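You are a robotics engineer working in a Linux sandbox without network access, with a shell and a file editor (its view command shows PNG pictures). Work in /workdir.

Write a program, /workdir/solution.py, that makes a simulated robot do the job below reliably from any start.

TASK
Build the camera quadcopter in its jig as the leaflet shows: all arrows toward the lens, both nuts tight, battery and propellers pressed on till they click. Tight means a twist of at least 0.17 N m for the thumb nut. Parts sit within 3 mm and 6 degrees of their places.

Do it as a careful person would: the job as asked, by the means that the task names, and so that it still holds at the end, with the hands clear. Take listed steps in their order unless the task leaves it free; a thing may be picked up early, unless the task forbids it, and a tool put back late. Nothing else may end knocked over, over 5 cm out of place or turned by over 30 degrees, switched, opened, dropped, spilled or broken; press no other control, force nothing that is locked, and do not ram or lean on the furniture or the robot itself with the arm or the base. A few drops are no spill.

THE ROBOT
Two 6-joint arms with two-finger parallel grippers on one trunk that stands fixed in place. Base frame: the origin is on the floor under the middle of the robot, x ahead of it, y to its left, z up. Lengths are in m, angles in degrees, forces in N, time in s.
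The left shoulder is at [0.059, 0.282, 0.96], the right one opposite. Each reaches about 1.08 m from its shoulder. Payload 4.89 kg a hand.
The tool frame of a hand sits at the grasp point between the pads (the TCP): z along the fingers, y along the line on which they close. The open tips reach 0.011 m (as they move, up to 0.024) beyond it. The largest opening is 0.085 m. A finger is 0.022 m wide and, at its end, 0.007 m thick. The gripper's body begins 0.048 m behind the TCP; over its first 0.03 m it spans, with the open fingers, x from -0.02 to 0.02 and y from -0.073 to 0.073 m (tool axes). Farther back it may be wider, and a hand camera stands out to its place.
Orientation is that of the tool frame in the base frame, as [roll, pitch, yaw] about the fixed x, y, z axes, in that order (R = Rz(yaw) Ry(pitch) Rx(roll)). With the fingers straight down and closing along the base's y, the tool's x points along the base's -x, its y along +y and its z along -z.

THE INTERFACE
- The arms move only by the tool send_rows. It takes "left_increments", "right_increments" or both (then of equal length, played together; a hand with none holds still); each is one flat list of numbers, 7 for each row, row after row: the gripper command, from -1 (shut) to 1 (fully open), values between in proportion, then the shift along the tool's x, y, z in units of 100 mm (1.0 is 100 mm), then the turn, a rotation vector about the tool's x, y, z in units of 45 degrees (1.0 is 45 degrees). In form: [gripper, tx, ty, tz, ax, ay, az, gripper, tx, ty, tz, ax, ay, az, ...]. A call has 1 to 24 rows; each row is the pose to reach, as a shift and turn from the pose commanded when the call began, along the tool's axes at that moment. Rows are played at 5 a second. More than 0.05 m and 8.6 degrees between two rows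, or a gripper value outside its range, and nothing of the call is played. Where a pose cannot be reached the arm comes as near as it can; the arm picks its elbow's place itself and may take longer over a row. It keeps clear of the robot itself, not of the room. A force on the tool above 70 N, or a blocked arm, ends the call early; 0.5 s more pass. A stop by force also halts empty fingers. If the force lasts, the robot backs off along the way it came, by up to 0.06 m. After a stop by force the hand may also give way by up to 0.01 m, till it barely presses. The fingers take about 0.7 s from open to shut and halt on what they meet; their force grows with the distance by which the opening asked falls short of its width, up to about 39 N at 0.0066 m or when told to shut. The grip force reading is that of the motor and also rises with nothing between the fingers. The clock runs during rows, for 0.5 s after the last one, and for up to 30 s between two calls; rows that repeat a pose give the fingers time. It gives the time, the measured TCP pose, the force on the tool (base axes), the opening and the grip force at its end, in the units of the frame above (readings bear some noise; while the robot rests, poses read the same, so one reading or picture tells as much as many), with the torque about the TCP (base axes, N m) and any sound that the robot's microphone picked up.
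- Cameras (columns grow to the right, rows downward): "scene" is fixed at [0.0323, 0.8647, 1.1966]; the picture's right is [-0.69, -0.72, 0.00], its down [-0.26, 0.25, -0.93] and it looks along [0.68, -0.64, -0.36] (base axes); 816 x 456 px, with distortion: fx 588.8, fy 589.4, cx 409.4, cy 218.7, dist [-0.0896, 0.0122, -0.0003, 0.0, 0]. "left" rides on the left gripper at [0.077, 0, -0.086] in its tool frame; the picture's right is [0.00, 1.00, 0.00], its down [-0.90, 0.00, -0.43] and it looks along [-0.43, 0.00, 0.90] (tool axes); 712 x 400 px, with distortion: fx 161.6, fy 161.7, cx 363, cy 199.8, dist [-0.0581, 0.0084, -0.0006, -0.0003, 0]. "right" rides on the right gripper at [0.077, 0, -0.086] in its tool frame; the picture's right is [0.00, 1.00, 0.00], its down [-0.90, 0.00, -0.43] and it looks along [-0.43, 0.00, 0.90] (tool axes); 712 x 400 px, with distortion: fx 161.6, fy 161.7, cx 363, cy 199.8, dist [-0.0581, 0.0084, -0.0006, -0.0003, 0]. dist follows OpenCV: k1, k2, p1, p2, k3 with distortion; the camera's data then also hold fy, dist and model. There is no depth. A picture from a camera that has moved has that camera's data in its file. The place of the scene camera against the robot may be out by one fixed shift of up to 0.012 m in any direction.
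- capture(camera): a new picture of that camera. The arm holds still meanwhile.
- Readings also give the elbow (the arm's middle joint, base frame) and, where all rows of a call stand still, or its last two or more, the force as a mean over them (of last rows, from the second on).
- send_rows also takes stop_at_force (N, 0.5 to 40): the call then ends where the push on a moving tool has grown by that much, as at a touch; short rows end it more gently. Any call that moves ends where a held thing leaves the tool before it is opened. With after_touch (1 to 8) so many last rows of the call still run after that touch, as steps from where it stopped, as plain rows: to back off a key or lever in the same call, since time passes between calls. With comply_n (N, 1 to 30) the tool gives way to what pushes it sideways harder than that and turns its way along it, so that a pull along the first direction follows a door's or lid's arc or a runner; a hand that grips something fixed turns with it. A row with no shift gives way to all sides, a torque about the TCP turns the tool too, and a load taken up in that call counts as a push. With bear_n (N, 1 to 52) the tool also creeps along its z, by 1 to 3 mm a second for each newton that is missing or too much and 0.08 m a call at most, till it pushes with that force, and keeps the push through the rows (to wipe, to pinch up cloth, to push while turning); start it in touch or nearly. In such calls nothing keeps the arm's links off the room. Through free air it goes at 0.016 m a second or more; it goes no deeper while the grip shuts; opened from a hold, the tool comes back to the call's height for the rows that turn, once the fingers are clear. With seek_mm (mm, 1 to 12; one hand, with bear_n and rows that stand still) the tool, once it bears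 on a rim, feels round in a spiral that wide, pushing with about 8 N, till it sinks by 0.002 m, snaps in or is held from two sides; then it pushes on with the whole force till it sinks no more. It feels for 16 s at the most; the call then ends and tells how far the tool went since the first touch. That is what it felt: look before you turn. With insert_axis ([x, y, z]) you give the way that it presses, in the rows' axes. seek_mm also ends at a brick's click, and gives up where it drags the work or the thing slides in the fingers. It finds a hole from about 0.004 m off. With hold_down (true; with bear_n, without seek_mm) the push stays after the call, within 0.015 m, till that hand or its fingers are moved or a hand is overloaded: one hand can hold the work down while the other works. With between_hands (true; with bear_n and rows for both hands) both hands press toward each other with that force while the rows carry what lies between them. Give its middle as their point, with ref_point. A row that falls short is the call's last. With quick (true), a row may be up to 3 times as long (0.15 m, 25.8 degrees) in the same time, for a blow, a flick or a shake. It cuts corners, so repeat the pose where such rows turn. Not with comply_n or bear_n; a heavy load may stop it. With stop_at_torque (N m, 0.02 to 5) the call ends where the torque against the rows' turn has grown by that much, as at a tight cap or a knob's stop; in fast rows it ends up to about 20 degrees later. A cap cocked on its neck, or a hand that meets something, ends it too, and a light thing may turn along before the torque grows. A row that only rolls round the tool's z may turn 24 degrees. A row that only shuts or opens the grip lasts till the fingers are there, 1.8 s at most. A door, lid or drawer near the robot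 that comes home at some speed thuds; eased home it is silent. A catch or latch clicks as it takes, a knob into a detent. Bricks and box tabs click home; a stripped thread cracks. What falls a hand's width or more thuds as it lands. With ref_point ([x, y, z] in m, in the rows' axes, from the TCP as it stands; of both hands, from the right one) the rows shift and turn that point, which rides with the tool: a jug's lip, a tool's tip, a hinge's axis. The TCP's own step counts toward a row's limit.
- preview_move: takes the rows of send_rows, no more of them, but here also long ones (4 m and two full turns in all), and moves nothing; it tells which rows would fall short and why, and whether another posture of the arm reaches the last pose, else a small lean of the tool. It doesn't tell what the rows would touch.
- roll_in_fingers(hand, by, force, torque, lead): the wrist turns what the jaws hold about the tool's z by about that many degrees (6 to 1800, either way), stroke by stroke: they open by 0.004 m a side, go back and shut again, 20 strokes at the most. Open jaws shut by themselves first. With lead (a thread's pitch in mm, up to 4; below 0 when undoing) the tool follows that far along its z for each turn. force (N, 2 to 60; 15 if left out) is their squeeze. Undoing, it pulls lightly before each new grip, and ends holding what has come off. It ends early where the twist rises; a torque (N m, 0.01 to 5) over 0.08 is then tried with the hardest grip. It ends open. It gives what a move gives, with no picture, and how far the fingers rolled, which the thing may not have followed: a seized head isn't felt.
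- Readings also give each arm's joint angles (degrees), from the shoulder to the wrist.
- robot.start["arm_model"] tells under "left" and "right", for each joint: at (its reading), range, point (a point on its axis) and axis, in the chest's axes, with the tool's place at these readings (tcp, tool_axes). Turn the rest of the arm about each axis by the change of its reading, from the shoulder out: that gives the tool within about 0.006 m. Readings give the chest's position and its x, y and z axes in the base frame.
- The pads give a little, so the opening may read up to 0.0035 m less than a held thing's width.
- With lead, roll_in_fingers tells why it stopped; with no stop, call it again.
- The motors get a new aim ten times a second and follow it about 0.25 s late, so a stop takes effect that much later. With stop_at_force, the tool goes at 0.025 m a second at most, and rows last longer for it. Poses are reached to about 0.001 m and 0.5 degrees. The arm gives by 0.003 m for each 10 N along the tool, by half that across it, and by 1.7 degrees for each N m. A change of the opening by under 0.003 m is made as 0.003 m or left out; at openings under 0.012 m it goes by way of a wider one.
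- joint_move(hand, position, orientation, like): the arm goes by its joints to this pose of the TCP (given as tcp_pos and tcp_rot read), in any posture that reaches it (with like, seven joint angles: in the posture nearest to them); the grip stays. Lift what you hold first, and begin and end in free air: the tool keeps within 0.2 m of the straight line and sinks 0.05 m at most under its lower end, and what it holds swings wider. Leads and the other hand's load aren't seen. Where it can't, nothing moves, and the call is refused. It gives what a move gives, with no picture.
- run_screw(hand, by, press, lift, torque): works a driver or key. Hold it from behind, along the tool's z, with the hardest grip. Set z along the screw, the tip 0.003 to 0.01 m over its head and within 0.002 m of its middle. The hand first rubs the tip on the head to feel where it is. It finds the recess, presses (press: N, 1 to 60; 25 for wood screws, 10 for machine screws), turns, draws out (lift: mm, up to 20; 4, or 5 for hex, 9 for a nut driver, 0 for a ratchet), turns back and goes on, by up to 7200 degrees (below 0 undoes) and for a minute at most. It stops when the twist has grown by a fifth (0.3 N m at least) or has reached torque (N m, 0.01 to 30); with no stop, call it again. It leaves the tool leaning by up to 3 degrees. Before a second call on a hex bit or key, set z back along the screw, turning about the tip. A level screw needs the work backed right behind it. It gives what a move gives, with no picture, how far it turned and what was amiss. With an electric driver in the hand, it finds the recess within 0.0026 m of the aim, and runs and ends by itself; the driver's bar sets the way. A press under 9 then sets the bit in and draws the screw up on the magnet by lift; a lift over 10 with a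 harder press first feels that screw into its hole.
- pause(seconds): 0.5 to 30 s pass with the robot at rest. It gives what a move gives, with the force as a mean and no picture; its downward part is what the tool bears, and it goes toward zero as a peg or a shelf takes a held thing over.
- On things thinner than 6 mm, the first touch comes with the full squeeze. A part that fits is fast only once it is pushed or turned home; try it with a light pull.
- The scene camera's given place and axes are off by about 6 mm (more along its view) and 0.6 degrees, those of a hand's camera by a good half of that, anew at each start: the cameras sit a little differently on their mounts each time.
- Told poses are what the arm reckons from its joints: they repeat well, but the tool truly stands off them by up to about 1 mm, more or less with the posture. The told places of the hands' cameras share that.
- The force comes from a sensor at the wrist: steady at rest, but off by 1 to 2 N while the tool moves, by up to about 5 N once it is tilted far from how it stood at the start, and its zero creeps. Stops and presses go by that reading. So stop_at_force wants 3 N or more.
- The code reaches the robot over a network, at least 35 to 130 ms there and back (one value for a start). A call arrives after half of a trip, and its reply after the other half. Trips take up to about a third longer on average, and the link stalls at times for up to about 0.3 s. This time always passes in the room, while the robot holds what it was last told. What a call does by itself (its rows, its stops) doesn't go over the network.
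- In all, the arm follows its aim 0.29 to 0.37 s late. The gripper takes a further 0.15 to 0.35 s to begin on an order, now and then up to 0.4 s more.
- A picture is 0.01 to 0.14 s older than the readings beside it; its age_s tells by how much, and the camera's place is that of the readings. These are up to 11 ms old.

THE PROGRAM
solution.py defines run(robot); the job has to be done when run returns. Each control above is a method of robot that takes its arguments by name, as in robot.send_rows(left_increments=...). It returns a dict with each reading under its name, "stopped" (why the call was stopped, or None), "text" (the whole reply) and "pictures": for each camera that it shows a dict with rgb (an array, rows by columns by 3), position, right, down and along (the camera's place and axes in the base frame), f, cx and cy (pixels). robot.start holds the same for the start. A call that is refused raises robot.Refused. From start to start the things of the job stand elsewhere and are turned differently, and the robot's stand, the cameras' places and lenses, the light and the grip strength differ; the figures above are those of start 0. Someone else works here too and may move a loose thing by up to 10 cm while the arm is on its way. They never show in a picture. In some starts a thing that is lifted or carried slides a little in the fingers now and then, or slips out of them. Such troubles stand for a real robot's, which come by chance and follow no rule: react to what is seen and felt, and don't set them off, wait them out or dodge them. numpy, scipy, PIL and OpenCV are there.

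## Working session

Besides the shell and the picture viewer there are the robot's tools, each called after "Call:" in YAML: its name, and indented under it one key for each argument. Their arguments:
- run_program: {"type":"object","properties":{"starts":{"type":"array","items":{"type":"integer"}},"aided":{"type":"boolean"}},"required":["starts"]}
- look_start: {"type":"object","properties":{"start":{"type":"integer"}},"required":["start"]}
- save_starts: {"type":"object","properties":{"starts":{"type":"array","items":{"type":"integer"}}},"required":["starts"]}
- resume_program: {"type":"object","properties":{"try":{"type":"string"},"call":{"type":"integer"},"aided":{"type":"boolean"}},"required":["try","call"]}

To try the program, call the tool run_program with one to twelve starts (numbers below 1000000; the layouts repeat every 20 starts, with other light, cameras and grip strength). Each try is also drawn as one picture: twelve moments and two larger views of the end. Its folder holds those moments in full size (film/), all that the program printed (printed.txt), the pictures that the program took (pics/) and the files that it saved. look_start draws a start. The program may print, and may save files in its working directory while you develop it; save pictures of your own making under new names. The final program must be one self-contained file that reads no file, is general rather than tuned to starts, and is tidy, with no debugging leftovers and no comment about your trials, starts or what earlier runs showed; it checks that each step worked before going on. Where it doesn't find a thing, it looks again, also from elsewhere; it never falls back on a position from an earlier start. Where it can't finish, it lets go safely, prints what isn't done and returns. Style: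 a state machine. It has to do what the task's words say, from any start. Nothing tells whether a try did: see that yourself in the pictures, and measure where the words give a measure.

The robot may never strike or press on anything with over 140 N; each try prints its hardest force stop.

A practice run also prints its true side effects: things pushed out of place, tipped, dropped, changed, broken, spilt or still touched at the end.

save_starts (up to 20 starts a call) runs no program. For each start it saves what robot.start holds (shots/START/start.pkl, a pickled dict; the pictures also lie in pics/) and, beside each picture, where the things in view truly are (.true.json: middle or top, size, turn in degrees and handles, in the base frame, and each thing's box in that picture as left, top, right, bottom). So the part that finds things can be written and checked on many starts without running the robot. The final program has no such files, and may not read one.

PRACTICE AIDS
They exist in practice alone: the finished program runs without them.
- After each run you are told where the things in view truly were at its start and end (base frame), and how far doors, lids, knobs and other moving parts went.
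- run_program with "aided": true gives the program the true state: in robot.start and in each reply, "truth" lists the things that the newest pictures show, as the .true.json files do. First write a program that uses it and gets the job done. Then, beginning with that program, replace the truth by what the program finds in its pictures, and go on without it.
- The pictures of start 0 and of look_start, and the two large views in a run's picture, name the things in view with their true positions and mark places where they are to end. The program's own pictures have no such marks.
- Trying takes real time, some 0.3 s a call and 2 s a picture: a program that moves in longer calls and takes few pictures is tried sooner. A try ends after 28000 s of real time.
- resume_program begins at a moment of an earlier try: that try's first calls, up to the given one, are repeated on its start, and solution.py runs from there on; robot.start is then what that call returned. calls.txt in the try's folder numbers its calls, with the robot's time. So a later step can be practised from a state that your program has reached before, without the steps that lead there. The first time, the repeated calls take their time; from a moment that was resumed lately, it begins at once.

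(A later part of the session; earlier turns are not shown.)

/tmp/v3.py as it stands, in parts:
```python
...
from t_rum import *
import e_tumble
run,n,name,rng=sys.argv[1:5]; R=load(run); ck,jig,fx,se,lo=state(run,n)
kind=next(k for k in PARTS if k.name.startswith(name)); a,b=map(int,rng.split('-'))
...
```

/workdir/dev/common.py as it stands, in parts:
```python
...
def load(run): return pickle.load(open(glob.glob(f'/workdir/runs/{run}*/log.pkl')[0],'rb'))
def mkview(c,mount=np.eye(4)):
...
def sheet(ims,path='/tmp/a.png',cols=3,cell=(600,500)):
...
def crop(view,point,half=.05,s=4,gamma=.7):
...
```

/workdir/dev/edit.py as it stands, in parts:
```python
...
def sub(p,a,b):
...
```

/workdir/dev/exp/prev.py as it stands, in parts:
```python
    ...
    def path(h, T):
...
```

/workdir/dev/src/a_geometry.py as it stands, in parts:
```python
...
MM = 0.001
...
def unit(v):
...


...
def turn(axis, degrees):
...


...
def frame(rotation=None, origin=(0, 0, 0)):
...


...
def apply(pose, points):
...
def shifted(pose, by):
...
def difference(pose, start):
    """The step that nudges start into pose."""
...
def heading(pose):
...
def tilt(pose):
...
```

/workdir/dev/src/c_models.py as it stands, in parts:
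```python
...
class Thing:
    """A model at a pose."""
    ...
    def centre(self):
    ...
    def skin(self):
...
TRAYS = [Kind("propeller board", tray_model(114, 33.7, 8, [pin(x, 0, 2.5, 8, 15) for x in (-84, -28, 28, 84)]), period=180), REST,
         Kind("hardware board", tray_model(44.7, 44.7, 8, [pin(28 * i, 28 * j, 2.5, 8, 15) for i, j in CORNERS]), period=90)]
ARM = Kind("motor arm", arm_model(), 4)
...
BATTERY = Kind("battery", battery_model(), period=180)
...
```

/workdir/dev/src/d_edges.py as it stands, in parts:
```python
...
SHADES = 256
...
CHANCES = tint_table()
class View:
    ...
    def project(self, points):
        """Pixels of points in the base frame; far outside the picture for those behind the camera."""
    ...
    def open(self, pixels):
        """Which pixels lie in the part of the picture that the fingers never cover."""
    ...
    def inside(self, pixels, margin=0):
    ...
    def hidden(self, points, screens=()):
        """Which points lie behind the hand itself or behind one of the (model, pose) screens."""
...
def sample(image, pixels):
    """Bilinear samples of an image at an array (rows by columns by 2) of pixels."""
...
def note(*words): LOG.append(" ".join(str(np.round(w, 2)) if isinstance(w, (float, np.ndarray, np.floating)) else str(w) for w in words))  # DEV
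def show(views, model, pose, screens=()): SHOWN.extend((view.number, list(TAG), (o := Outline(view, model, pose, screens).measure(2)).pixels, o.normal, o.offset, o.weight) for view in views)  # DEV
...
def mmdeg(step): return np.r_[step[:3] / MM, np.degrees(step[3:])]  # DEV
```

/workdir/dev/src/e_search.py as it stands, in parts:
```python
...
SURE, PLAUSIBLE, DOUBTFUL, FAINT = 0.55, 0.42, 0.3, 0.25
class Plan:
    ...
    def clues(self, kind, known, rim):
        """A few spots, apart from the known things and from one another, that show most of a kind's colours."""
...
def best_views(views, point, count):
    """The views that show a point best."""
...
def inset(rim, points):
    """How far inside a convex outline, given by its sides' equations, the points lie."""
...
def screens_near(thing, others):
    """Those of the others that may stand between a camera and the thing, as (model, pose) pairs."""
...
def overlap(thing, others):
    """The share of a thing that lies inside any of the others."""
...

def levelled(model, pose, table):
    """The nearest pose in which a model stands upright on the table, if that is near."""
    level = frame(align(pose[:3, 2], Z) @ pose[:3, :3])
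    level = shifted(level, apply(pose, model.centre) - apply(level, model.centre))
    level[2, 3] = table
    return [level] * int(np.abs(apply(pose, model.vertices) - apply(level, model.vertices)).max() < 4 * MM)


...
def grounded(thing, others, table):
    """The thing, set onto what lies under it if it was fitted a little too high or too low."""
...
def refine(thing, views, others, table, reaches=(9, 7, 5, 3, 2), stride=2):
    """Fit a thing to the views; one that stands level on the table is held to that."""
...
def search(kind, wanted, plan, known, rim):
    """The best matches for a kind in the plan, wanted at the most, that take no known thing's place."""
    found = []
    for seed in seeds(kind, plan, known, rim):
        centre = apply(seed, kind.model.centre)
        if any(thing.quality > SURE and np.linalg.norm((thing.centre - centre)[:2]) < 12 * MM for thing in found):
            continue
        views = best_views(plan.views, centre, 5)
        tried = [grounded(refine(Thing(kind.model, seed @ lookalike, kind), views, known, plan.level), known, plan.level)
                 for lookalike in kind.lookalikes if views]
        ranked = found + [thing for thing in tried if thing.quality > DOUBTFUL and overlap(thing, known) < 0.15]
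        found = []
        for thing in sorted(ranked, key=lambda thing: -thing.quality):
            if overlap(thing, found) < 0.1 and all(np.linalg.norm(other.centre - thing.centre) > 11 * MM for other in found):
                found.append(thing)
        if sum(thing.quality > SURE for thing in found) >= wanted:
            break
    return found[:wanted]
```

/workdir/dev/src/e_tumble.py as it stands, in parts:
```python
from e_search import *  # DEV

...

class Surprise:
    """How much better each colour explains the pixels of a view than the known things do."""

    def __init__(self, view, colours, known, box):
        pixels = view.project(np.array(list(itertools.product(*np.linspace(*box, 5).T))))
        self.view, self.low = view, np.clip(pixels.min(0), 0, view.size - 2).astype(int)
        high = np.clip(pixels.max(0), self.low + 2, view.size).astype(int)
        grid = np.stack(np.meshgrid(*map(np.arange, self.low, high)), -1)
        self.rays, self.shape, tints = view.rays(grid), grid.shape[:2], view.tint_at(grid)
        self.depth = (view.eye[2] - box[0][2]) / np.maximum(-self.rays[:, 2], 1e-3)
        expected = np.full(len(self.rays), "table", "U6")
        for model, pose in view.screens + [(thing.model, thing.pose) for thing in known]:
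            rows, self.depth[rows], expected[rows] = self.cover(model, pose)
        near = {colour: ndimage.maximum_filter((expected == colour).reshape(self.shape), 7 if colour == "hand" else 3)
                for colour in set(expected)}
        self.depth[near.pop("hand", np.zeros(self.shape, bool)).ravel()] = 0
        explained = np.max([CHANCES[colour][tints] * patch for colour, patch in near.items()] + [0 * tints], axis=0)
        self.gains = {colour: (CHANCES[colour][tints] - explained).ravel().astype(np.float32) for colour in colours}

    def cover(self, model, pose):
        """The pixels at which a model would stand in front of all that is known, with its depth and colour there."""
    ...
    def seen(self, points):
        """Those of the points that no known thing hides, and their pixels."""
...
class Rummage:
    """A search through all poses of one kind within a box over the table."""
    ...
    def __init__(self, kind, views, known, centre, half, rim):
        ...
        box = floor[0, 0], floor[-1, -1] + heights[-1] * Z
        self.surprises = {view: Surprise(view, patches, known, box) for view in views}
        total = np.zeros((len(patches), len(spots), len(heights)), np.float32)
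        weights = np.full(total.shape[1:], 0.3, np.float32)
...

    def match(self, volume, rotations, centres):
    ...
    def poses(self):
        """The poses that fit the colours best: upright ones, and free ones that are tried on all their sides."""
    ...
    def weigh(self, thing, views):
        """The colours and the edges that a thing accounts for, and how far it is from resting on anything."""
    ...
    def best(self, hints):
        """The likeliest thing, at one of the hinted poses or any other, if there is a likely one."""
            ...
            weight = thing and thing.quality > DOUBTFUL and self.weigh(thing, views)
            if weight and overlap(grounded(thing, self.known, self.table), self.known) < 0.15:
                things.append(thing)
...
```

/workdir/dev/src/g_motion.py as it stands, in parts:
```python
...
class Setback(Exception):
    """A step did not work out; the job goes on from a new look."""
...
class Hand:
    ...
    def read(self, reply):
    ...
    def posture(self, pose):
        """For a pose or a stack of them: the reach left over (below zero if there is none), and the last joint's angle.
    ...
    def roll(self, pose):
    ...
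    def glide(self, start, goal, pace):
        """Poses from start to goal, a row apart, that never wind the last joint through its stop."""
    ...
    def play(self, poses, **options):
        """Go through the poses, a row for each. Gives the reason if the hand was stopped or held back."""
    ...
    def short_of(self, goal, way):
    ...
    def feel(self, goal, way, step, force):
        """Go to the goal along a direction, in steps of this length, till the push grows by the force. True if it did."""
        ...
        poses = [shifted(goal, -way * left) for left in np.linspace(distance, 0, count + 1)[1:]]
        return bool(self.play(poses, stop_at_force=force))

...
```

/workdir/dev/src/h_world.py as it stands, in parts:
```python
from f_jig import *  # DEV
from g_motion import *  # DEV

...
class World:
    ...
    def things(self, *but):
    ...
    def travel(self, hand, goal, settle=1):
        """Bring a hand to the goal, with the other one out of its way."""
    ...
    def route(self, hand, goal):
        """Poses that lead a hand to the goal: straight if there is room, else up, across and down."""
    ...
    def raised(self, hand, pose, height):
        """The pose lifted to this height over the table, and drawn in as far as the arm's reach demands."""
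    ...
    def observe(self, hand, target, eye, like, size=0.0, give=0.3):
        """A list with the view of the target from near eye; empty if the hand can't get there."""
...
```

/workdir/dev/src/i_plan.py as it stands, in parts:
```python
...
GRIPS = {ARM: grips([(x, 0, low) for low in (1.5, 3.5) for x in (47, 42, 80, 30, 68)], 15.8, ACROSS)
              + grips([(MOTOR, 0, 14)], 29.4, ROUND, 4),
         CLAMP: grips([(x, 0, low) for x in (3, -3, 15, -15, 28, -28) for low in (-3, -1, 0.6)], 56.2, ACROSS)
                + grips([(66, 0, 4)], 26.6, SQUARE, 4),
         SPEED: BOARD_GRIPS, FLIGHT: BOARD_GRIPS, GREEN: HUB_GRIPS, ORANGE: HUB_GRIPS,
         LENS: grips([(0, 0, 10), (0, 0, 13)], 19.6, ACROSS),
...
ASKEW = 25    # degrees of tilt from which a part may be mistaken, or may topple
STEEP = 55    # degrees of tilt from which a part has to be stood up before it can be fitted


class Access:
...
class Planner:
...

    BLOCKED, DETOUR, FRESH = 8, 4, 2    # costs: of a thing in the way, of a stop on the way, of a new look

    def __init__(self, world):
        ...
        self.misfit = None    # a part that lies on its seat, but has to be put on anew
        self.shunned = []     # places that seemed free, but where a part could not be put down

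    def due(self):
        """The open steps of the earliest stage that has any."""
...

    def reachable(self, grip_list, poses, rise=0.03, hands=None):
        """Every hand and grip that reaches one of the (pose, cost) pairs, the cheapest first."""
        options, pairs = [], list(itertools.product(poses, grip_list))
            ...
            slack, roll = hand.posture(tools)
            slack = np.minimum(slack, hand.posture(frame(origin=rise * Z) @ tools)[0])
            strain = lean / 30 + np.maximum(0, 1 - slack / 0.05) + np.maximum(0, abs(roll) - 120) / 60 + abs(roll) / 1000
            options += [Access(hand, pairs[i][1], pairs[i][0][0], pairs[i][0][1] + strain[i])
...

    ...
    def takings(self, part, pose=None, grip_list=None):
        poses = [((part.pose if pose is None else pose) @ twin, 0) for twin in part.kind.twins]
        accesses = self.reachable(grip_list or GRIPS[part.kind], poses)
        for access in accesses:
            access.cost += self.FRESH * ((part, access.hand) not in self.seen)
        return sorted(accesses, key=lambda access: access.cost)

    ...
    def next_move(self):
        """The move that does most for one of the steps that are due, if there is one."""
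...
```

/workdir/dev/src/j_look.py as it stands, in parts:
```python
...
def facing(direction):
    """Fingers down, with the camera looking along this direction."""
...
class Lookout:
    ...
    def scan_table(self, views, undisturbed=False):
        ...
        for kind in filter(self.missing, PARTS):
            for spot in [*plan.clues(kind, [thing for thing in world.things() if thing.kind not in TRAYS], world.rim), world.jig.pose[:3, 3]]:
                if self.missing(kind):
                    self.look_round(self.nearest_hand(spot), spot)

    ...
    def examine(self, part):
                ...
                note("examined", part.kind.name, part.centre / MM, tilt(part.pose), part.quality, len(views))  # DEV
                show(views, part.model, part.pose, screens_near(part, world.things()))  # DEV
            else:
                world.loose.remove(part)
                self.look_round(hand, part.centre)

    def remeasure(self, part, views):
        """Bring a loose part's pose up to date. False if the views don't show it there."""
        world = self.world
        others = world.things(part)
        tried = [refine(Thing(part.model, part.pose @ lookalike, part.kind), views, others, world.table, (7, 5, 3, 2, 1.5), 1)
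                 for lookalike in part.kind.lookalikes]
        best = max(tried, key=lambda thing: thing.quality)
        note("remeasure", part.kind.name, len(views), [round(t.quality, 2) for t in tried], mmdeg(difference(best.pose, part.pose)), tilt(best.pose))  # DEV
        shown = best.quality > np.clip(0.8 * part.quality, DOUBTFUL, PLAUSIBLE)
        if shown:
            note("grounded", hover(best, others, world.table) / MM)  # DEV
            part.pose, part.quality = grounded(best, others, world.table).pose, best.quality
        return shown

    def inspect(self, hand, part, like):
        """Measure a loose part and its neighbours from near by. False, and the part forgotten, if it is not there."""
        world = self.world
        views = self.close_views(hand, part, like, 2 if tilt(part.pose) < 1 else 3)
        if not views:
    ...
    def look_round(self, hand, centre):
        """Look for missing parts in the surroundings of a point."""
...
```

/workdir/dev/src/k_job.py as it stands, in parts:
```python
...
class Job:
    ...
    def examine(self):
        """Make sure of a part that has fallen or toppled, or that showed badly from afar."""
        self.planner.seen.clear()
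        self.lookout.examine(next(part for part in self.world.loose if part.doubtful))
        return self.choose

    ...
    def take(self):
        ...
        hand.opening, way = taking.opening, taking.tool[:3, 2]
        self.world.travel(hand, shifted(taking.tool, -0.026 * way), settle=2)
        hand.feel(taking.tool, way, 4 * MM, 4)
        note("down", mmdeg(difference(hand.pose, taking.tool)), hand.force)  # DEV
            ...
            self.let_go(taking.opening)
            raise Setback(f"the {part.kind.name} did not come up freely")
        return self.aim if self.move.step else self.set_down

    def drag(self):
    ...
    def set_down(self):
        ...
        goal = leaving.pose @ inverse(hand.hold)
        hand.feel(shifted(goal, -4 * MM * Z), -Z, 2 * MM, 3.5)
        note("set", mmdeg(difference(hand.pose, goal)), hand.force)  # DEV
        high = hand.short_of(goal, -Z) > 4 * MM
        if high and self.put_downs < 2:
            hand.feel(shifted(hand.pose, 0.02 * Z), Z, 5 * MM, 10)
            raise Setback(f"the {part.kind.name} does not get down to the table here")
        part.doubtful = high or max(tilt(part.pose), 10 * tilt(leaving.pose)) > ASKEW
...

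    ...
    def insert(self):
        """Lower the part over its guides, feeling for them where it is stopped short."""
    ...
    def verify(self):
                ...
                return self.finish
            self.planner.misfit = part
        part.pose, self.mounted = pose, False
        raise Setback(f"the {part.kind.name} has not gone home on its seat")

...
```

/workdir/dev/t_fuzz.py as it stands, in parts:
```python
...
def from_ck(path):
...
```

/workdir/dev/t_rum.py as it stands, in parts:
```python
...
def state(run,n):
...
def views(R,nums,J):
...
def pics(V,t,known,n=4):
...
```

```bash
cd /workdir && grep "^found" runs/038_start211/log.txt runs/044_start211/log.txt | cut -c1-420; python - <<'EOF'
import sys; sys.path[:0]=['/workdir/dev']
from common import *
R=load('044_start206'); ck=pickle.load(open('/workdir/runs/044_start206/ck219.pkl','rb')); J=ck['jig'][:3,3]; print(J)
for i,c in enumerate(R[78:200],78):
    v=mkview(c,c['mount']); d=v.eye-J
    if np.linalg.norm(d[:2])<.12: print(i,c['tag'][0][:4],d.round(2),end=' | ')
EOF
```

```text
runs/038_start211/log.txt:found [('mot', 0.71), ('mot', 0.65), ('mot', 0.64), ('mot', 0.61), ('cla', 0.68), ('top', 0.65), ('bat', 0.57), ('spe', 0.67), ('fli', 0.65), ('gre', 0.81), ('gre', 0.7), ('ora', 0.8), ('ora', 0.71), ('thu', 0.68), ('thu', 0.66), ('spa', 0.76), ('fli', 0.59), ('spa', 0.66)]
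runs/044_start211/log.txt:found [('mot', 0.67), ('mot', 0.65), ('mot', 0.62), ('mot', 0.58), ('cla', 0.7), ('top', 0.66), ('bat', 0.57), ('spe', 0.67), ('fli', 0.67), ('gre', 0.81), ('gre', 0.7), ('ora', 0.8), ('ora', 0.72), ('thu', 0.66), ('thu', 0.65), ('spa', 0.73), ('spa', 0.49), ('fli', 0.59)]
runs/044_start211/log.txt:found [('top', 0.64), ('bat', 0.58), ('gre', 0.8), ('gre', 0.72), ('ora', 0.64), ('ora', 0.72), ('thu', 0.63), ('thu', 0.65), ('spa', 0.58)]
[ 0.73  -0.001  0.739]
78 reco [ 0.02 -0.03  0.24] | 118 sear [0.11 0.05 0.21] | 119 sear [-0.04  0.04  0.21] | 129 sear [-0.03 -0.04  0.2 ] | 156 sear [-0.    0.11  0.21] | 166 sear [ 0.   -0.11  0.2 ] | 174 insp [0.09 0.02 0.19] | 177 aim [ 0.04 -0.01  0.15] | 178 aim [ 0.01 -0.05  0.15] | 179 veri [ 0.06 -0.02  0.17] | 180 veri [-0.   -0.04  0.2 ] | 188 aim [0.01 0.05 0.15] | 189 aim [0.05 0.01 0.14] | 194 reco [-0.06  0.08  0.24] | 
```

```bash
cd /workdir && cat > /tmp/v5.py <<'EOF'
import sys; sys.path[:0]=['/workdir/dev']
from t_rum import *
import re
from scipy.spatial import HalfspaceIntersection
for d in sorted(glob.glob('/workdir/runs/044*')):
    n=min(int(re.findall(r'ck(\d+)',f)[0]) for f in glob.glob(d+'/ck*.pkl'))
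    ck=pickle.load(open(f'{d}/ck{n}.pkl','rb')); J=ck['jig'][:3,3]
    P=HalfspaceIntersection(ck['rim'],J[:2]).intersections
    print(d[-3:],'J',J.round(3),'x',(P[:,0].min()-J[0]).round(3),(P[:,0].max()-J[0]).round(3),'y',P[:,1].min().round(3),P[:,1].max().round(3),'wall',round(ck['wall']-J[0],3))
for n in (263,285,352,372,430):
    ck,jig,fx,se,lo=state('044_start206',n); print(n,[(t.centre,round(tilt(t.pose))) for t in lo if t.kind is ARM], [round(q,2) for k,T,q in ck['loose'] if k=='motor arm'])
print([(t.kind and t.kind.name,t.centre) for t in fx])
EOF
python /tmp/v5.py
```

```text
205 J [0.781 0.1   0.74 ] x -0.23 0.5 y -0.5 0.7 wall 0.5
206 J [ 0.73  -0.001  0.739] x -0.23 0.5 y -0.601 0.599 wall 0.5
207 J [0.829 0.    0.739] x -0.23 0.5 y -0.6 0.595 wall 0.5
208 J [0.68 0.1  0.74] x -0.23 0.5 y -0.495 0.7 wall 0.5
209 J [ 0.63  -0.05   0.739] x -0.23 0.5 y -0.645 0.55 wall 0.5
210 J [0.68  0.1   0.739] x -0.23 0.5 y -0.5 0.7 wall 0.5
211 J [ 0.78  -0.051  0.74 ] x -0.23 0.5 y -0.65 0.55 wall 0.5
212 J [0.73  0.    0.739] x -0.23 0.5 y -0.6 0.6 wall 0.5
263 [(array([0.855, 0.037, 0.761]), 0), (array([0.647, 0.115, 0.761]), 0), (array([0.865, 0.587, 0.779]), 31)] [0.69, 0.61, 0.5]
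285 [(array([0.855, 0.037, 0.761]), 0), (array([0.647, 0.115, 0.761]), 0)] [0.69, 0.61]
352 [(array([0.856, 0.036, 0.761]), 0), (array([0.647, 0.114, 0.761]), 0), (array([ 1.193, -0.515,  0.827]), 52)] [0.57, 0.6, 0.41]
372 [(array([0.856, 0.036, 0.761]), 0), (array([0.647, 0.114, 0.761]), 0)] [0.57, 0.6]
430 [(array([0.855, 0.036, 0.761]), 0), (array([0.647, 0.114, 0.761]), 0), (array([ 1.236, -0.242,  0.768]), 44)] [0.49, 0.59, 0.42]
[(None, array([1.012, 0.02 , 0.875])), ('propeller board', array([0.789, 0.27 , 0.747])), ('plate rest', array([ 0.754, -0.214,  0.746])), ('hardware board', array([ 0.61 , -0.266,  0.747]))]
```

```bash
cd /workdir && sed -n 1,200p dev/settle.py | grep -n "def from_ck" -A22; grep -n "def from_ck" -A22 dev/t_plan.py dev/t_fuzz.py dev/fake.py | head -60; cat dev/edit.py
```

```text
dev/t_fuzz.py:4:def from_ck(path):
dev/t_fuzz.py-5-    ck=pickle.load(open(path,'rb')); w=mkworld(int(path.split('start')[1].split('/')[0])%20)
dev/t_fuzz.py-6-    un=lambda L:[Thing(K[n].model if n in K else LEAFLET,T,K.get(n)) for n,T,q in L]
dev/t_fuzz.py-7-    w.jig,w.rim,w.fixtures,w.seated,w.loose=Thing(JIG,ck['jig']),ck['rim'],un(ck['fixtures']),un(ck['seated']),un(ck['loose'])
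dev/t_fuzz.py-8-    P=Planner(w); w.wall=ck.get('wall',ck['jig'][0,3]+.49)
dev/t_fuzz.py-9-    for s,i in zip(P.steps,ck['steps']): s.part=None if i is None else w.seated[i]
dev/t_fuzz.py-10-    return w,P
dev/t_fuzz.py-11-def drop(w,part,a,b,rng):
dev/t_fuzz.py-12-    others=w.things(part)
dev/t_fuzz.py-13-    for _ in range(200):
dev/t_fuzz.py-14-        d=unit(rng.normal(size=3)) if rng.random()<.6 else -Z
dev/t_fuzz.py-15-        R=turn(Z,rng.uniform(0,360))@align(part.model.settled(d) if d[2]>-1 else -Z,-Z)
dev/t_fuzz.py-16-        c=a+(b-a)*rng.random()+rng.normal(size=3)*.02
dev/t_fuzz.py-17-        T=shifted(lying(part.model,R),np.r_[c[:2],w.table])
dev/t_fuzz.py-18-        for lift in (0,6*MM):
dev/t_fuzz.py-19-            t=Thing(part.model,shifted(T,lift*Z+.2*MM*Z),part.kind)
dev/t_fuzz.py-20-            if lift and not w.on_jig(t): continue
dev/t_fuzz.py-21-            if inset(w.rim,t.centre)>.01 and all(o.model.nearest(apply(inverse(o.pose),t.skin),MM)>0 for o in neighbours(t,others)):
dev/t_fuzz.py-22-                part.pose=min((shifted(T,lift*Z)@e for e in part.kind.ends),key=tilt); return True
dev/t_fuzz.py-23-def play(w,P,rng=None,p=0):
dev/t_fuzz.py-24-    txt='';eff=0;worst=0;bad=False
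dev/t_fuzz.py-25-    while P.due():
dev/t_fuzz.py-26-        eff+=1; t1=time.time(); m=P.next_move(); worst=max(worst,time.time()-t1)
def _p(p): return p if p.startswith('/') else '/workdir/dev/src/'+p+('' if p.endswith('.py') else '.py')
def sub(p,a,b):
    p=_p(p); s=open(p).read(); assert s.count(a)>=1,(p,a); open(p,'w').write(s.replace(a,b))
def between(p,a,b,new):
    p=_p(p); s=open(p).read(); i=s.index(a); j=s.index(b,i+1) if b else len(s); open(p,'w').write(s[:i]+new+s[j:])
```

```bash
cd /workdir && cp -r dev/src dev/src_bak_1935 && cat > /tmp/v6.py <<'EOF'
import sys; sys.path[:0]=['/workdir/dev']
from t_why import *
w,P=from_ck('/workdir/runs/044_start212/ck702.pkl')
m=P.next_move(); h=m.hand; print(m.part.kind.name,h.side,m.cost,m.taking.opening, 180-tilt(m.taking.tool), m.taking.tool[:3,3], m.taking.tool[:3,2],h.roll(m.taking.tool),h.posture(m.taking.tool))
h.opening=h.width=m.taking.opening
goal=shifted(m.taking.tool,-.026*m.taking.tool[:3,2]); print(h.posture(goal))
R=load('044_start212'); h.pose=R[-1]['tool']; print(h.pose[:3,3], h.roll(h.pose), w.route(h,goal))
for ht in (0.065,.09,.125,.17,.3): print(ht,h.posture(w.raised(h,goal,ht)))
EOF
export OMP_NUM_THREADS=1; python /tmp/v6.py
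```

```text
battery left 4.730064665861687 0.0396 53.72014900817369 [0.594 0.076 0.782] [ 0.805  0.041 -0.592] -20.686730488205466 (array(0.02), np.float64(-20.686730488205466))
(array(-0.001), np.float64(-21.75884611879404))
[0.685 0.092 0.842] -20.2651155242676 None
0.065 (array(-0.001), np.float64(-21.75884611879404))
0.09 (array(-0.001), np.float64(-21.75884611879404))
0.125 (array(-0.001), np.float64(-21.75884611879404))
0.17 (array(-0.001), np.float64(-21.75884611879404))
0.3 (array(-0.001), np.float64(-21.75884611879404))
```

```bash
cd /workdir && cat > /tmp/v7.py <<'EOF'
import sys; sys.path[:0]=['/workdir/dev']
from t_rum import *
import re
def measures(b,V,known):
    screens=screens_near(b,known); out=[]
    for view,side in itertools.product(V,(-1,1)):
        lines=apply(b.pose,np.array([[(x,14.6*side,z) for x in range(-22,23)] for z in (17.5,15,7.7,5.2)])*MM)
        f=side*unit(view.eye-apply(b.pose,np.array([0,14.6*side,11.3])*MM))@b.pose[:3,1]
        px=view.project(lines)
        shown=~view.hidden(lines.reshape(-1,3),screens).reshape(4,-1).any(0)&view.inside(px).all(0)
        if f>.15 and shown.sum()>10:
            L=np.log(sample(view.smooth,px)[:,shown,:2].mean(2)/SHADES+6)
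            out.append('%.2f:n%d m%+.2f s%+.2f'%(f,shown.sum(),L[2:].mean()-L[:2].mean(),L[:2].std(1).mean()-L[2:].std(1).mean()))
    return out
for run in sys.argv[1:]:
    R=load(run); cks=sorted(int(re.findall(r'ck(\d+)',f)[0]) for f in glob.glob(f'/workdir/runs/{run}*/ck*.pkl'))
    S=[state(run,n) for n in cks]
    groups=[(t,list(g)) for t,g in itertools.groupby(range(len(R)),lambda i:tuple(R[i]['tag']))]
    # survey views
    ck,jig,fx,se,lo=S[0]; b=next(t for t in lo if t.kind is BATTERY); V=views(R,groups[0][1],jig.pose)
    print(run,'survey',measures(b,best_views(V,b.centre,6),[jig]+fx+se+lo))
    for tag,g in groups:
        if tag[0]=='examine' and tag[1]=='battery':
            V=views(R,g,jig.pose); eye=np.mean([v.eye for v in V],0)
            c=[]
            for s in S:
                for t in s[4]:
                    if t.kind is BATTERY and np.linalg.norm((t.centre-eye)[:2])<.08 and not any(np.allclose(t.pose,u.pose,atol=.05) and np.linalg.norm(t.centre-u.centre)<.005 for u in c):
                        c.append(t); print('  ',g[0],t.centre,round(tilt(t.pose)),measures(t,V,[s[1]]+s[2]+s[3]+s[4]))
EOF
export OMP_NUM_THREADS=1; python /tmp/v7.py 044_start211 044_start212 044_start207 044_start208 044_start205 044_start209 044_start210 044_start206
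```

```text
044_start211 survey ['0.54:n45 m+0.32 s+0.09', '0.75:n36 m+0.28 s+0.10', '0.62:n45 m+0.22 s+0.06', '0.77:n45 m-0.55 s-0.02']
   379 [ 0.714 -0.007  0.778] 34 ['0.50:n45 m+0.05 s-0.05', '0.33:n45 m-0.00 s-0.07', '0.75:n28 m+0.12 s+0.03']
   379 [ 0.715 -0.006  0.779] 145 ['0.49:n45 m-0.18 s+0.01', '0.32:n45 m-0.14 s+0.05', '0.75:n28 m-0.18 s-0.03']
   391 [0.61  0.229 0.751] 0 []
   391 [0.617 0.225 0.751] 0 ['0.17:n45 m-0.21 s-0.02', '0.19:n45 m-0.28 s-0.01']
044_start212 survey ['0.23:n40 m-0.03 s+0.02', '0.41:n45 m+0.10 s+0.05', '0.40:n45 m+0.15 s+0.05', '0.24:n45 m-0.04 s+0.01', '0.70:n35 m+0.25 s+0.12']
   219 [0.613 0.077 0.769] 54 ['0.39:n45 m+0.25 s+0.06', '0.50:n45 m+0.34 s+0.09']
   219 [0.613 0.077 0.769] 54 ['0.38:n45 m+0.22 s+0.06', '0.51:n45 m+0.34 s+0.10']
044_start207 survey ['0.29:n45 m-0.06 s+0.01', '0.40:n45 m-0.05 s+0.04', '0.78:n45 m+0.17 s+0.08', '0.37:n45 m-0.47 s-0.02', '0.18:n45 m-0.03 s+0.02', '0.85:n42 m+0.13 s+0.12']
   246 [ 0.691 -0.106  0.75 ] 0 ['0.54:n45 m+0.16 s+0.11', '0.55:n45 m+0.28 s+0.11']
044_start208 survey ['0.33:n45 m-0.15 s+0.02', '0.33:n45 m-0.08 s+0.01', '0.34:n45 m-0.03 s+0.02', '0.48:n45 m-0.07 s+0.01', '0.27:n45 m-0.09 s-0.00']
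   163 [0.681 0.186 0.758] 1 ['0.41:n45 m-0.05 s+0.03', '0.56:n45 m+0.23 s+0.09']
   163 [0.682 0.187 0.759] 3 ['0.16:n45 m-0.26 s-0.01', '0.35:n45 m-0.12 s+0.02', '0.62:n45 m+0.09 s+0.05']
044_start205 survey ['0.33:n45 m-0.22 s-0.01', '0.90:n45 m+0.33 s+0.10']
044_start209 survey ['0.18:n45 m-0.01 s+0.05', '0.29:n45 m-0.30 s-0.02', '0.54:n45 m+0.22 s+0.09', '0.37:n45 m+0.06 s+0.01', '0.49:n45 m-0.74 s-0.01', '0.57:n45 m-0.07 s-0.04']
044_start210 survey ['0.28:n45 m-0.01 s+0.02', '0.20:n45 m-0.05 s-0.01', '0.34:n45 m-0.70 s-0.06', '0.36:n45 m-0.49 s+0.03']
044_start206 survey ['0.18:n45 m-0.10 s-0.00', '0.22:n45 m-0.15 s-0.01', '0.25:n45 m-0.14 s-0.00', '0.48:n45 m+0.09 s+0.06', '0.62:n45 m-0.86 s-0.07', '0.52:n45 m-0.51 s+0.02']
```

```bash
cd /workdir && python - <<'EOF'
s=open('/tmp/v7.py').read()
s=s.replace("""out.append('%.2f:n%d m%+.2f s%+.2f'%(f,shown.sum(),L[2:].mean()-L[:2].mean(),L[:2].std(1).mean()-L[2:].std(1).mean()))""",
"""D=np.abs(L[:,4:]+L[:,:-4]-2*L[:,2:-2]); u,l=np.median(D[:2]),np.median(D[2:]); out.append('%.2f:%.2f/%.2f'%(f,u,l))""").replace('f>.15','f>.25').replace("(17.5,15,7.7,5.2)","(18,15.5,7.2,4.7)")
open('/tmp/v7.py','w').write(s)
EOF
export OMP_NUM_THREADS=1; python /tmp/v7.py 044_start211 044_start212 044_start207 044_start208 044_start205 044_start209 044_start210 044_start206
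```

```text
044_start211 survey ['0.54:0.26/0.13', '0.75:0.38/0.12', '0.62:0.09/0.02', '0.77:0.01/0.05']
   379 [ 0.714 -0.007  0.778] 34 ['0.50:0.21/0.12', '0.33:0.18/0.12', '0.75:0.03/0.08']
   379 [ 0.715 -0.006  0.779] 145 ['0.49:0.19/0.45', '0.32:0.13/0.32', '0.75:0.09/0.18']
   391 [0.61  0.229 0.751] 0 []
   391 [0.617 0.225 0.751] 0 []
044_start212 survey ['0.41:0.14/0.09', '0.40:0.09/0.04', '0.70:0.30/0.18']
   219 [0.613 0.077 0.769] 54 ['0.39:0.18/0.09', '0.50:0.14/0.08']
   219 [0.613 0.077 0.769] 54 ['0.38:0.17/0.08', '0.51:0.17/0.07']
044_start207 survey ['0.29:0.07/0.04', '0.40:0.08/0.07', '0.78:0.12/0.08', '0.37:0.01/0.03', '0.85:0.30/0.08']
   246 [ 0.691 -0.106  0.75 ] 0 ['0.54:0.21/0.11', '0.55:0.28/0.13']
044_start208 survey ['0.33:0.06/0.06', '0.33:0.05/0.05', '0.34:0.06/0.06', '0.48:0.03/0.02', '0.27:0.02/0.03']
   163 [0.681 0.186 0.758] 1 ['0.41:0.05/0.03', '0.56:0.20/0.09']
   163 [0.682 0.187 0.759] 3 ['0.35:0.05/0.03', '0.62:0.08/0.09']
044_start205 survey ['0.33:0.03/0.04', '0.90:0.38/0.18']
044_start209 survey ['0.29:0.03/0.06', '0.54:0.20/0.12', '0.37:0.03/0.02', '0.49:0.01/0.09', '0.57:0.04/0.04']
044_start210 survey ['0.28:0.04/0.02', '0.34:0.01/0.08', '0.36:0.02/0.04']
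044_start206 survey ['0.48:0.05/0.04', '0.62:0.01/0.06', '0.52:0.01/0.05']
```

```bash
cd /workdir && python - <<'EOF'
import sys; sys.path[:0]=['dev']
from edit import *
# phantoms: sunk into the table, or made of what lies beyond its rim
sub('e_search','''def levelled(model, pose, table):''','''def fits_in(thing, others, table):
    """Whether a thing could lie there: neither sunk into the table nor in the place of another."""
    return thing.skin[:, 2].min() > table - 6 * MM and overlap(thing, others) < 0.15


def levelled(model, pose, table):''')
sub('e_search','if thing.quality > DOUBTFUL and overlap(thing, known) < 0.15]','if thing.quality > DOUBTFUL and fits_in(thing, known, plan.level)]')
sub('e_tumble','if weight and overlap(grounded(thing, self.known, self.table), self.known) < 0.15:','if weight and fits_in(grounded(thing, self.known, self.table), self.known, self.table):')
sub('e_tumble','''class Surprise:
    """How much better each colour explains the pixels of a view than the known things do."""

    def __init__(self, view, colours, known, box):''','''class Surprise:
    """How much better each colour explains the pixels of a view than the known things do. Past the table's rim none does."""

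    def __init__(self, view, colours, known, box, rim):''')
sub('e_tumble','''        self.gains = {colour: (CHANCES[colour][tints] - explained).ravel().astype(np.float32) for colour in colours}
''','''        most = inset(rim, view.eye + self.rays * self.depth[:, None]) > 0
        self.gains = {colour: np.minimum((CHANCES[colour][tints] - explained).ravel(), most, dtype=np.float32) for colour in colours}
''')
sub('e_tumble','Surprise(view, patches, known, box)','Surprise(view, patches, known, box, rim)')
sub('j_look','''            for spot in [*plan.clues(kind, [thing for thing in world.things() if thing.kind not in TRAYS], world.rim), world.jig.pose[:3, 3]]:
''','''            spots = plan.clues(kind, [thing for thing in world.things() if thing.kind not in TRAYS], world.rim)
            spots.insert(len(spots) * undisturbed, world.jig.pose[:3, 3])
            for spot in spots:
''')
sub('j_look','''        shown = best.quality > np.clip(0.8 * part.quality, DOUBTFUL, PLAUSIBLE)
''','''        shown = best.quality > np.clip(0.8 * part.quality, DOUBTFUL, PLAUSIBLE) and fits_in(best, [], world.table)
''')
# the battery's way up
sub('j_look','''                show(views, part.model, part.pose, screens_near(part, world.things()))  # DEV
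            else:
                world.loose.remove(part)
                self.look_round(hand, part.centre)
''','''                show(views, part.model, part.pose, screens_near(part, world.things()))  # DEV
                if part.kind is BATTERY:
                    self.read_print(hand, part)
            else:
                world.loose.remove(part)
                self.look_round(hand, part.centre)

    def read_print(self, hand, battery):
        """Tell the battery's top from its bottom, which looks much the same: the bold print on its sides lies nearer the top."""
        world, upright = self.world, 0.0
        for side in (side for side in (-1, 1) if side * battery.pose[2, 1] > -0.4):
            lines = apply(battery.pose, np.array([[(x, 14.6 * side, z) for x in range(-22, 23)] for z in (18, 15.5, 7.2, 4.7)]) * MM)
            eye = battery.centre + 0.18 * unit(side * battery.pose[:3, 1] * [1, 1, 0] + 1.1 * Z)
            for view in world.observe(hand, battery.centre, eye, facing(battery.centre - hand.base), 0.03, 0.08):
                shown = ~view.hidden(lines.reshape(-1, 3), screens_near(battery, world.things())).reshape(4, -1).any(0)
                if shown.sum() > 10:
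                    light = np.log(sample(view.smooth, view.project(lines))[:, shown, :2].mean(2) / SHADES + 6)
                    upper, lower = np.median(abs(light[:, 4:] + light[:, :-4] - 2 * light[:, 2:-2]).reshape(2, -1), axis=1)
                    upright += (upper - lower) * shown.mean()
                    note("print", side, shown.sum(), upper, lower)  # DEV
        if upright < 0:
            battery.pose = battery.pose @ frame(turn(X, 180), 2 * battery.model.centre)
''')
sub('j_look','''        world, upright = self.world, 0.0''','''        world, bolder = self.world, 0.0''')
sub('j_look','upright += (upper','bolder += (upper')
sub('j_look','        if upright < 0:','        if bolder < 0:')
sub('k_job','''            self.planner.misfit = part
''','''            self.planner.misfit, part.doubtful = part, True
''')
# feel: first get onto the line
sub('g_motion','''        return bool(self.play(poses, stop_at_force=force))''','''        return bool(self.play(self.glide(self.pose, poses[0], 1)[:-1] + poses, stop_at_force=force))''')
sub('k_job','''        hand.feel(shifted(goal, -4 * MM * Z), -Z, 2 * MM, 3.5)
        note("set", mmdeg(difference(hand.pose, goal)), hand.force)  # DEV
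''','''        hand.feel(shifted(goal, -4 * MM * Z), -Z, 2 * MM, 3.5)
        if hand.short_of(goal, -Z) > 3 * MM:
            note("early", mmdeg(difference(hand.pose, goal)), hand.force)  # DEV
            hand.feel(shifted(goal, -4 * MM * Z), -Z, MM, 6)
        note("set", mmdeg(difference(hand.pose, goal)), hand.force)  # DEV
''')
# the approach has to be within reach, and a grip that failed is shunned
sub('i_plan','''    def reachable(self, grip_list, poses, rise=0.03, hands=None):
        """Every hand and grip that reaches one of the (pose, cost) pairs, the cheapest first."""''','''    def reachable(self, grip_list, poses, rise=0.03, hands=None, approach=0.0):
        """Every hand and grip that reaches one of the (pose, cost) pairs, from above and from behind too; the cheapest first."""''')
sub('i_plan','''            slack = np.minimum(slack, hand.posture(frame(origin=rise * Z) @ tools)[0])
''','''            for nearby in (frame(origin=rise * Z) @ tools, tools @ frame(origin=-approach * Z)):
                slack = np.minimum(slack, hand.posture(nearby)[0])
''')
sub('i_plan','''        accesses = self.reachable(grip_list or GRIPS[part.kind], poses)
        for access in accesses:
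            access.cost += self.FRESH * ((part, access.hand) not in self.seen)
''','''        accesses = self.reachable(grip_list or GRIPS[part.kind], poses, approach=APPROACH)
        for access in accesses:
            access.cost += self.FRESH * ((part, access.hand) not in self.seen)
            access.cost += self.BALKED * sum(np.abs((access.tool - tool) * [4, 4, 4, 80]).max() < 1 for tool in self.balked)
''')
sub('i_plan','''    BLOCKED, DETOUR, FRESH = 8, 4, 2    # costs: of a thing in the way, of a stop on the way, of a new look
''','''    BLOCKED, DETOUR, FRESH, BALKED = 8, 4, 2, 2.5    # costs: a thing in the way, a stop on the way, a new look, a grip that failed
''')
sub('i_plan','''        self.shunned = []     # places that seemed free, but where a part could not be put down
''','''        self.shunned = []     # places that seemed free, but where a part could not be put down
        self.balked = []      # poses of the tool at which a part could not be taken
''')
sub('i_plan','''STEEP = 55    # degrees of tilt from which a part has to be stood up before it can be fitted
''','''STEEP = 55    # degrees of tilt from which a part has to be stood up before it can be fitted
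APPROACH = 26 * MM    # the last stretch to a part, which the fingers go along their length
''')
sub('k_job','''        self.world.travel(hand, shifted(taking.tool, -0.026 * way), settle=2)
''','''        self.planner.balked.append(taking.tool)
        self.world.travel(hand, shifted(taking.tool, -APPROACH * way), settle=2)
''')
sub('k_job','''            raise Setback(f"the {part.kind.name} did not come up freely")
''','''            raise Setback(f"the {part.kind.name} did not come up freely")
        self.planner.balked.pop()
''')
sub('k_job','''        self.planner.seen.clear()
        if not self.surveyed:''','''        self.planner.seen, self.unfound = set(), 0
        if not self.surveyed:''')
EOF
grep -n "def frame" -A8 dev/src/a_geometry.py; export OMP_NUM_THREADS=1; python /tmp/v6.py; python /tmp/v3.py 044_start206 219 motor 78-81 | sort -k1,1r | head -12
```

```text
34:def frame(rotation=None, origin=(0, 0, 0)):
35-    pose = np.eye(4)
36-    if rotation is not None:
37-        pose[:3, :3] = rotation
38-    pose[:3, 3] = origin
39-    return pose
40-
41-
42-def inverse(pose):
battery left 5.303640357946497 0.0396 53.72014900817369 [0.599 0.076 0.789] [ 0.805  0.041 -0.592] -20.46260476662701 (array(0.024), np.float64(-20.46260476662701))
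(array(0.003), np.float64(-21.514209404172703))
[0.685 0.092 0.842] -20.2651155242676 [array([[-0.938, -0.038,  0.344,  0.685],
       [-0.038,  0.999,  0.009,  0.092],
       [-0.344, -0.005, -0.939,  0.864],
       [ 0.   ,  0.   ,  0.   ,  1.   ]]), array([[-0.591, -0.045,  0.805,  0.578],
       [-0.021,  0.999,  0.041,  0.075],
       [-0.806,  0.007, -0.592,  0.864],
       [ 0.   ,  0.   ,  0.   ,  1.   ]]), array([[-0.591, -0.045,  0.805,  0.578],
       [-0.021,  0.999,  0.041,  0.075],
       [-0.806,  0.007, -0.592,  0.804],
       [ 0.   ,  0.   ,  0.   ,  1.   ]])]
0.065 (array(0.003), np.float64(-21.514209404172703))
0.09 (array(0.003), np.float64(-21.514209404172703))
0.125 (array(0.003), np.float64(-21.514209404172703))
0.17 (array(0.003), np.float64(-21.514209404172703))
0.3 (array(0.003), np.float64(-21.514209404172703))
[('motor arm', array([0.857, 0.036, 0.761])), ('motor arm', array([0.648, 0.114, 0.761]))]
0.11 [ 0.682 -0.05   0.744] 3 q0.26 [ 0.684 -0.051  0.748] tilt 168 yaw -142 c34 e-5 g21.2 ov 0.46
0.10 [ 0.668 -0.048  0.76 ] 3 q0.32 [ 0.663 -0.051  0.749] tilt 71 yaw 45 c127 e-0 g15.0 ov 0.45
0.09 [ 0.679 -0.045  0.752] 3 q0.30 [ 0.685 -0.044  0.751] tilt 158 yaw -136 c54 e-3 g8.4 ov 0.85
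0.09 [ 0.682 -0.044  0.762] 3 q0.25 [ 0.68  -0.041  0.768] tilt 49 yaw 45 c54 e-5 g19.4 ov 0.71
0.08 [ 0.672 -0.043  0.755] 3 q0.19 [ 0.677 -0.039  0.756] tilt 103 yaw 44 c117 e-15 g6.0 ov 0.31
0.08 [ 0.676 -0.052  0.771] 3 q0.21 [ 0.671 -0.056  0.78 ] tilt 16 yaw 51 c-33 e-10 g7.3 ov 0.32
0.08 [ 0.678 -0.047  0.761] 3 q0.30 [ 0.673 -0.045  0.759] tilt 65 yaw -133 c134 e-2 g9.8 ov 0.49
0.08 [ 0.678 -0.055  0.77 ] 3 q0.21 [ 0.677 -0.059  0.764] tilt 8 yaw 50 c107 e-5 g5.1 ov 0.27
0.08 [ 0.688 -0.038  0.751] 3 q0.16 [ 0.685 -0.031  0.751] tilt 90 yaw 45 c106 e-13 g15.8 ov 0.18
0.07 [ 0.669 -0.035  0.757] 3 q0.15 [ 0.668 -0.03   0.752] tilt 86 yaw 68 c70 e-11 g4.1 ov 0.34
0.07 [ 0.674 -0.042  0.756] 3 q0.34 [ 0.674 -0.042  0.759] tilt 67 yaw -134 c109 e1 g7.7 ov 0.46
```

```bash
cd /workdir && cat > /tmp/v8.py <<'EOF'
import sys; sys.path[:0]=['/workdir/dev']
from t_rum import *
run='044_start206'; R=load(run); ck,jig,fx,se,lo=state(run,219); kind=ARM
V=views(R,range(78,82),jig.pose); known=[jig]+fx+se+lo; c=jig.pose[:3,3]
# triangulate the motor top and the root's hole from the picture crops
V2=views(R,[118,119,129],jig.pose)
ims=[crop(v,c+[0,0,.02],.12,4).resize((450,450)) for v in V2]
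out=[]
r=Rummage(kind,V,known,c,.17,ck['rim'])
for yaw in range(-110,-50,12):
  for dx in (0,.012,.024,.036):
    for dy in (-.01,0,.01):
        Rm=turn(Z,yaw)@turn(Y,-14); pose=frame(Rm,np.array([.725+dx,.043+dy,.779])-Rm@kind.model.centre)
        t=refine(Thing(kind.model,pose,kind),V,known,c[2],(9,6,4,3,2,1.5)); out.append((t.quality,t))
out.sort(key=lambda o:-o[0])
for q,t in out[:5]:
    w=r.weigh(t,V); print('q%.2f'%q,t.centre,'tilt %.0f yaw %.0f'%(tilt(t.pose),heading(t.pose)),'c%.0f e%.0f g%.1f'%(w[0]*1e6,w[1],w[2]*1e3),'ov %.2f'%overlap(t,known),'match',r.match(r.volume,t.pose[None,:3,:3],t.centre[None]))
pickle.dump(out[0][1].pose,open('/tmp/true206.pkl','wb'))
t=out[0][1]
for v in V:
    s=r.surprises[v]; rows,depth,col=s.cover(t.model,t.pose); print({k:(int((col==k).sum()),round(float(s.gains[k][rows[col==k]].mean()),2)) for k in s.gains if (col==k).any()}, (col=='metal').sum())
sheet(pics(V,t,known)+ims,cols=4,cell=(450,450))
EOF
export OMP_NUM_THREADS=1; python /tmp/v8.py
```

```text
q0.24 [0.72  0.043 0.776] tilt 12 yaw -49 c-92 e-5 g1.5 ov 0.00 match [-0.064]
q0.20 [0.72  0.056 0.782] tilt 11 yaw -66 c-159 e-15 g5.2 ov 0.00 match [-0.199]
q0.19 [0.725 0.053 0.788] tilt 12 yaw -63 c-184 e-12 g9.5 ov 0.00 match [-0.242]
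q0.19 [0.737 0.026 0.782] tilt 22 yaw -61 c-182 e-15 g3.0 ov 0.00 match [-0.124]
q0.18 [0.756 0.025 0.766] tilt 14 yaw -67 c-191 e-9 g5.2 ov 0.19 match [-0.129]
{np.str_('dark'): (964, -0.32), np.str_('white'): (83, -0.38)} 413
{np.str_('dark'): (2077, 0.04), np.str_('white'): (182, -0.13)} 696
{np.str_('dark'): (289, -0.02)} 152
{np.str_('dark'): (1025, 0.04), np.str_('white'): (68, -0.23)} 362
```

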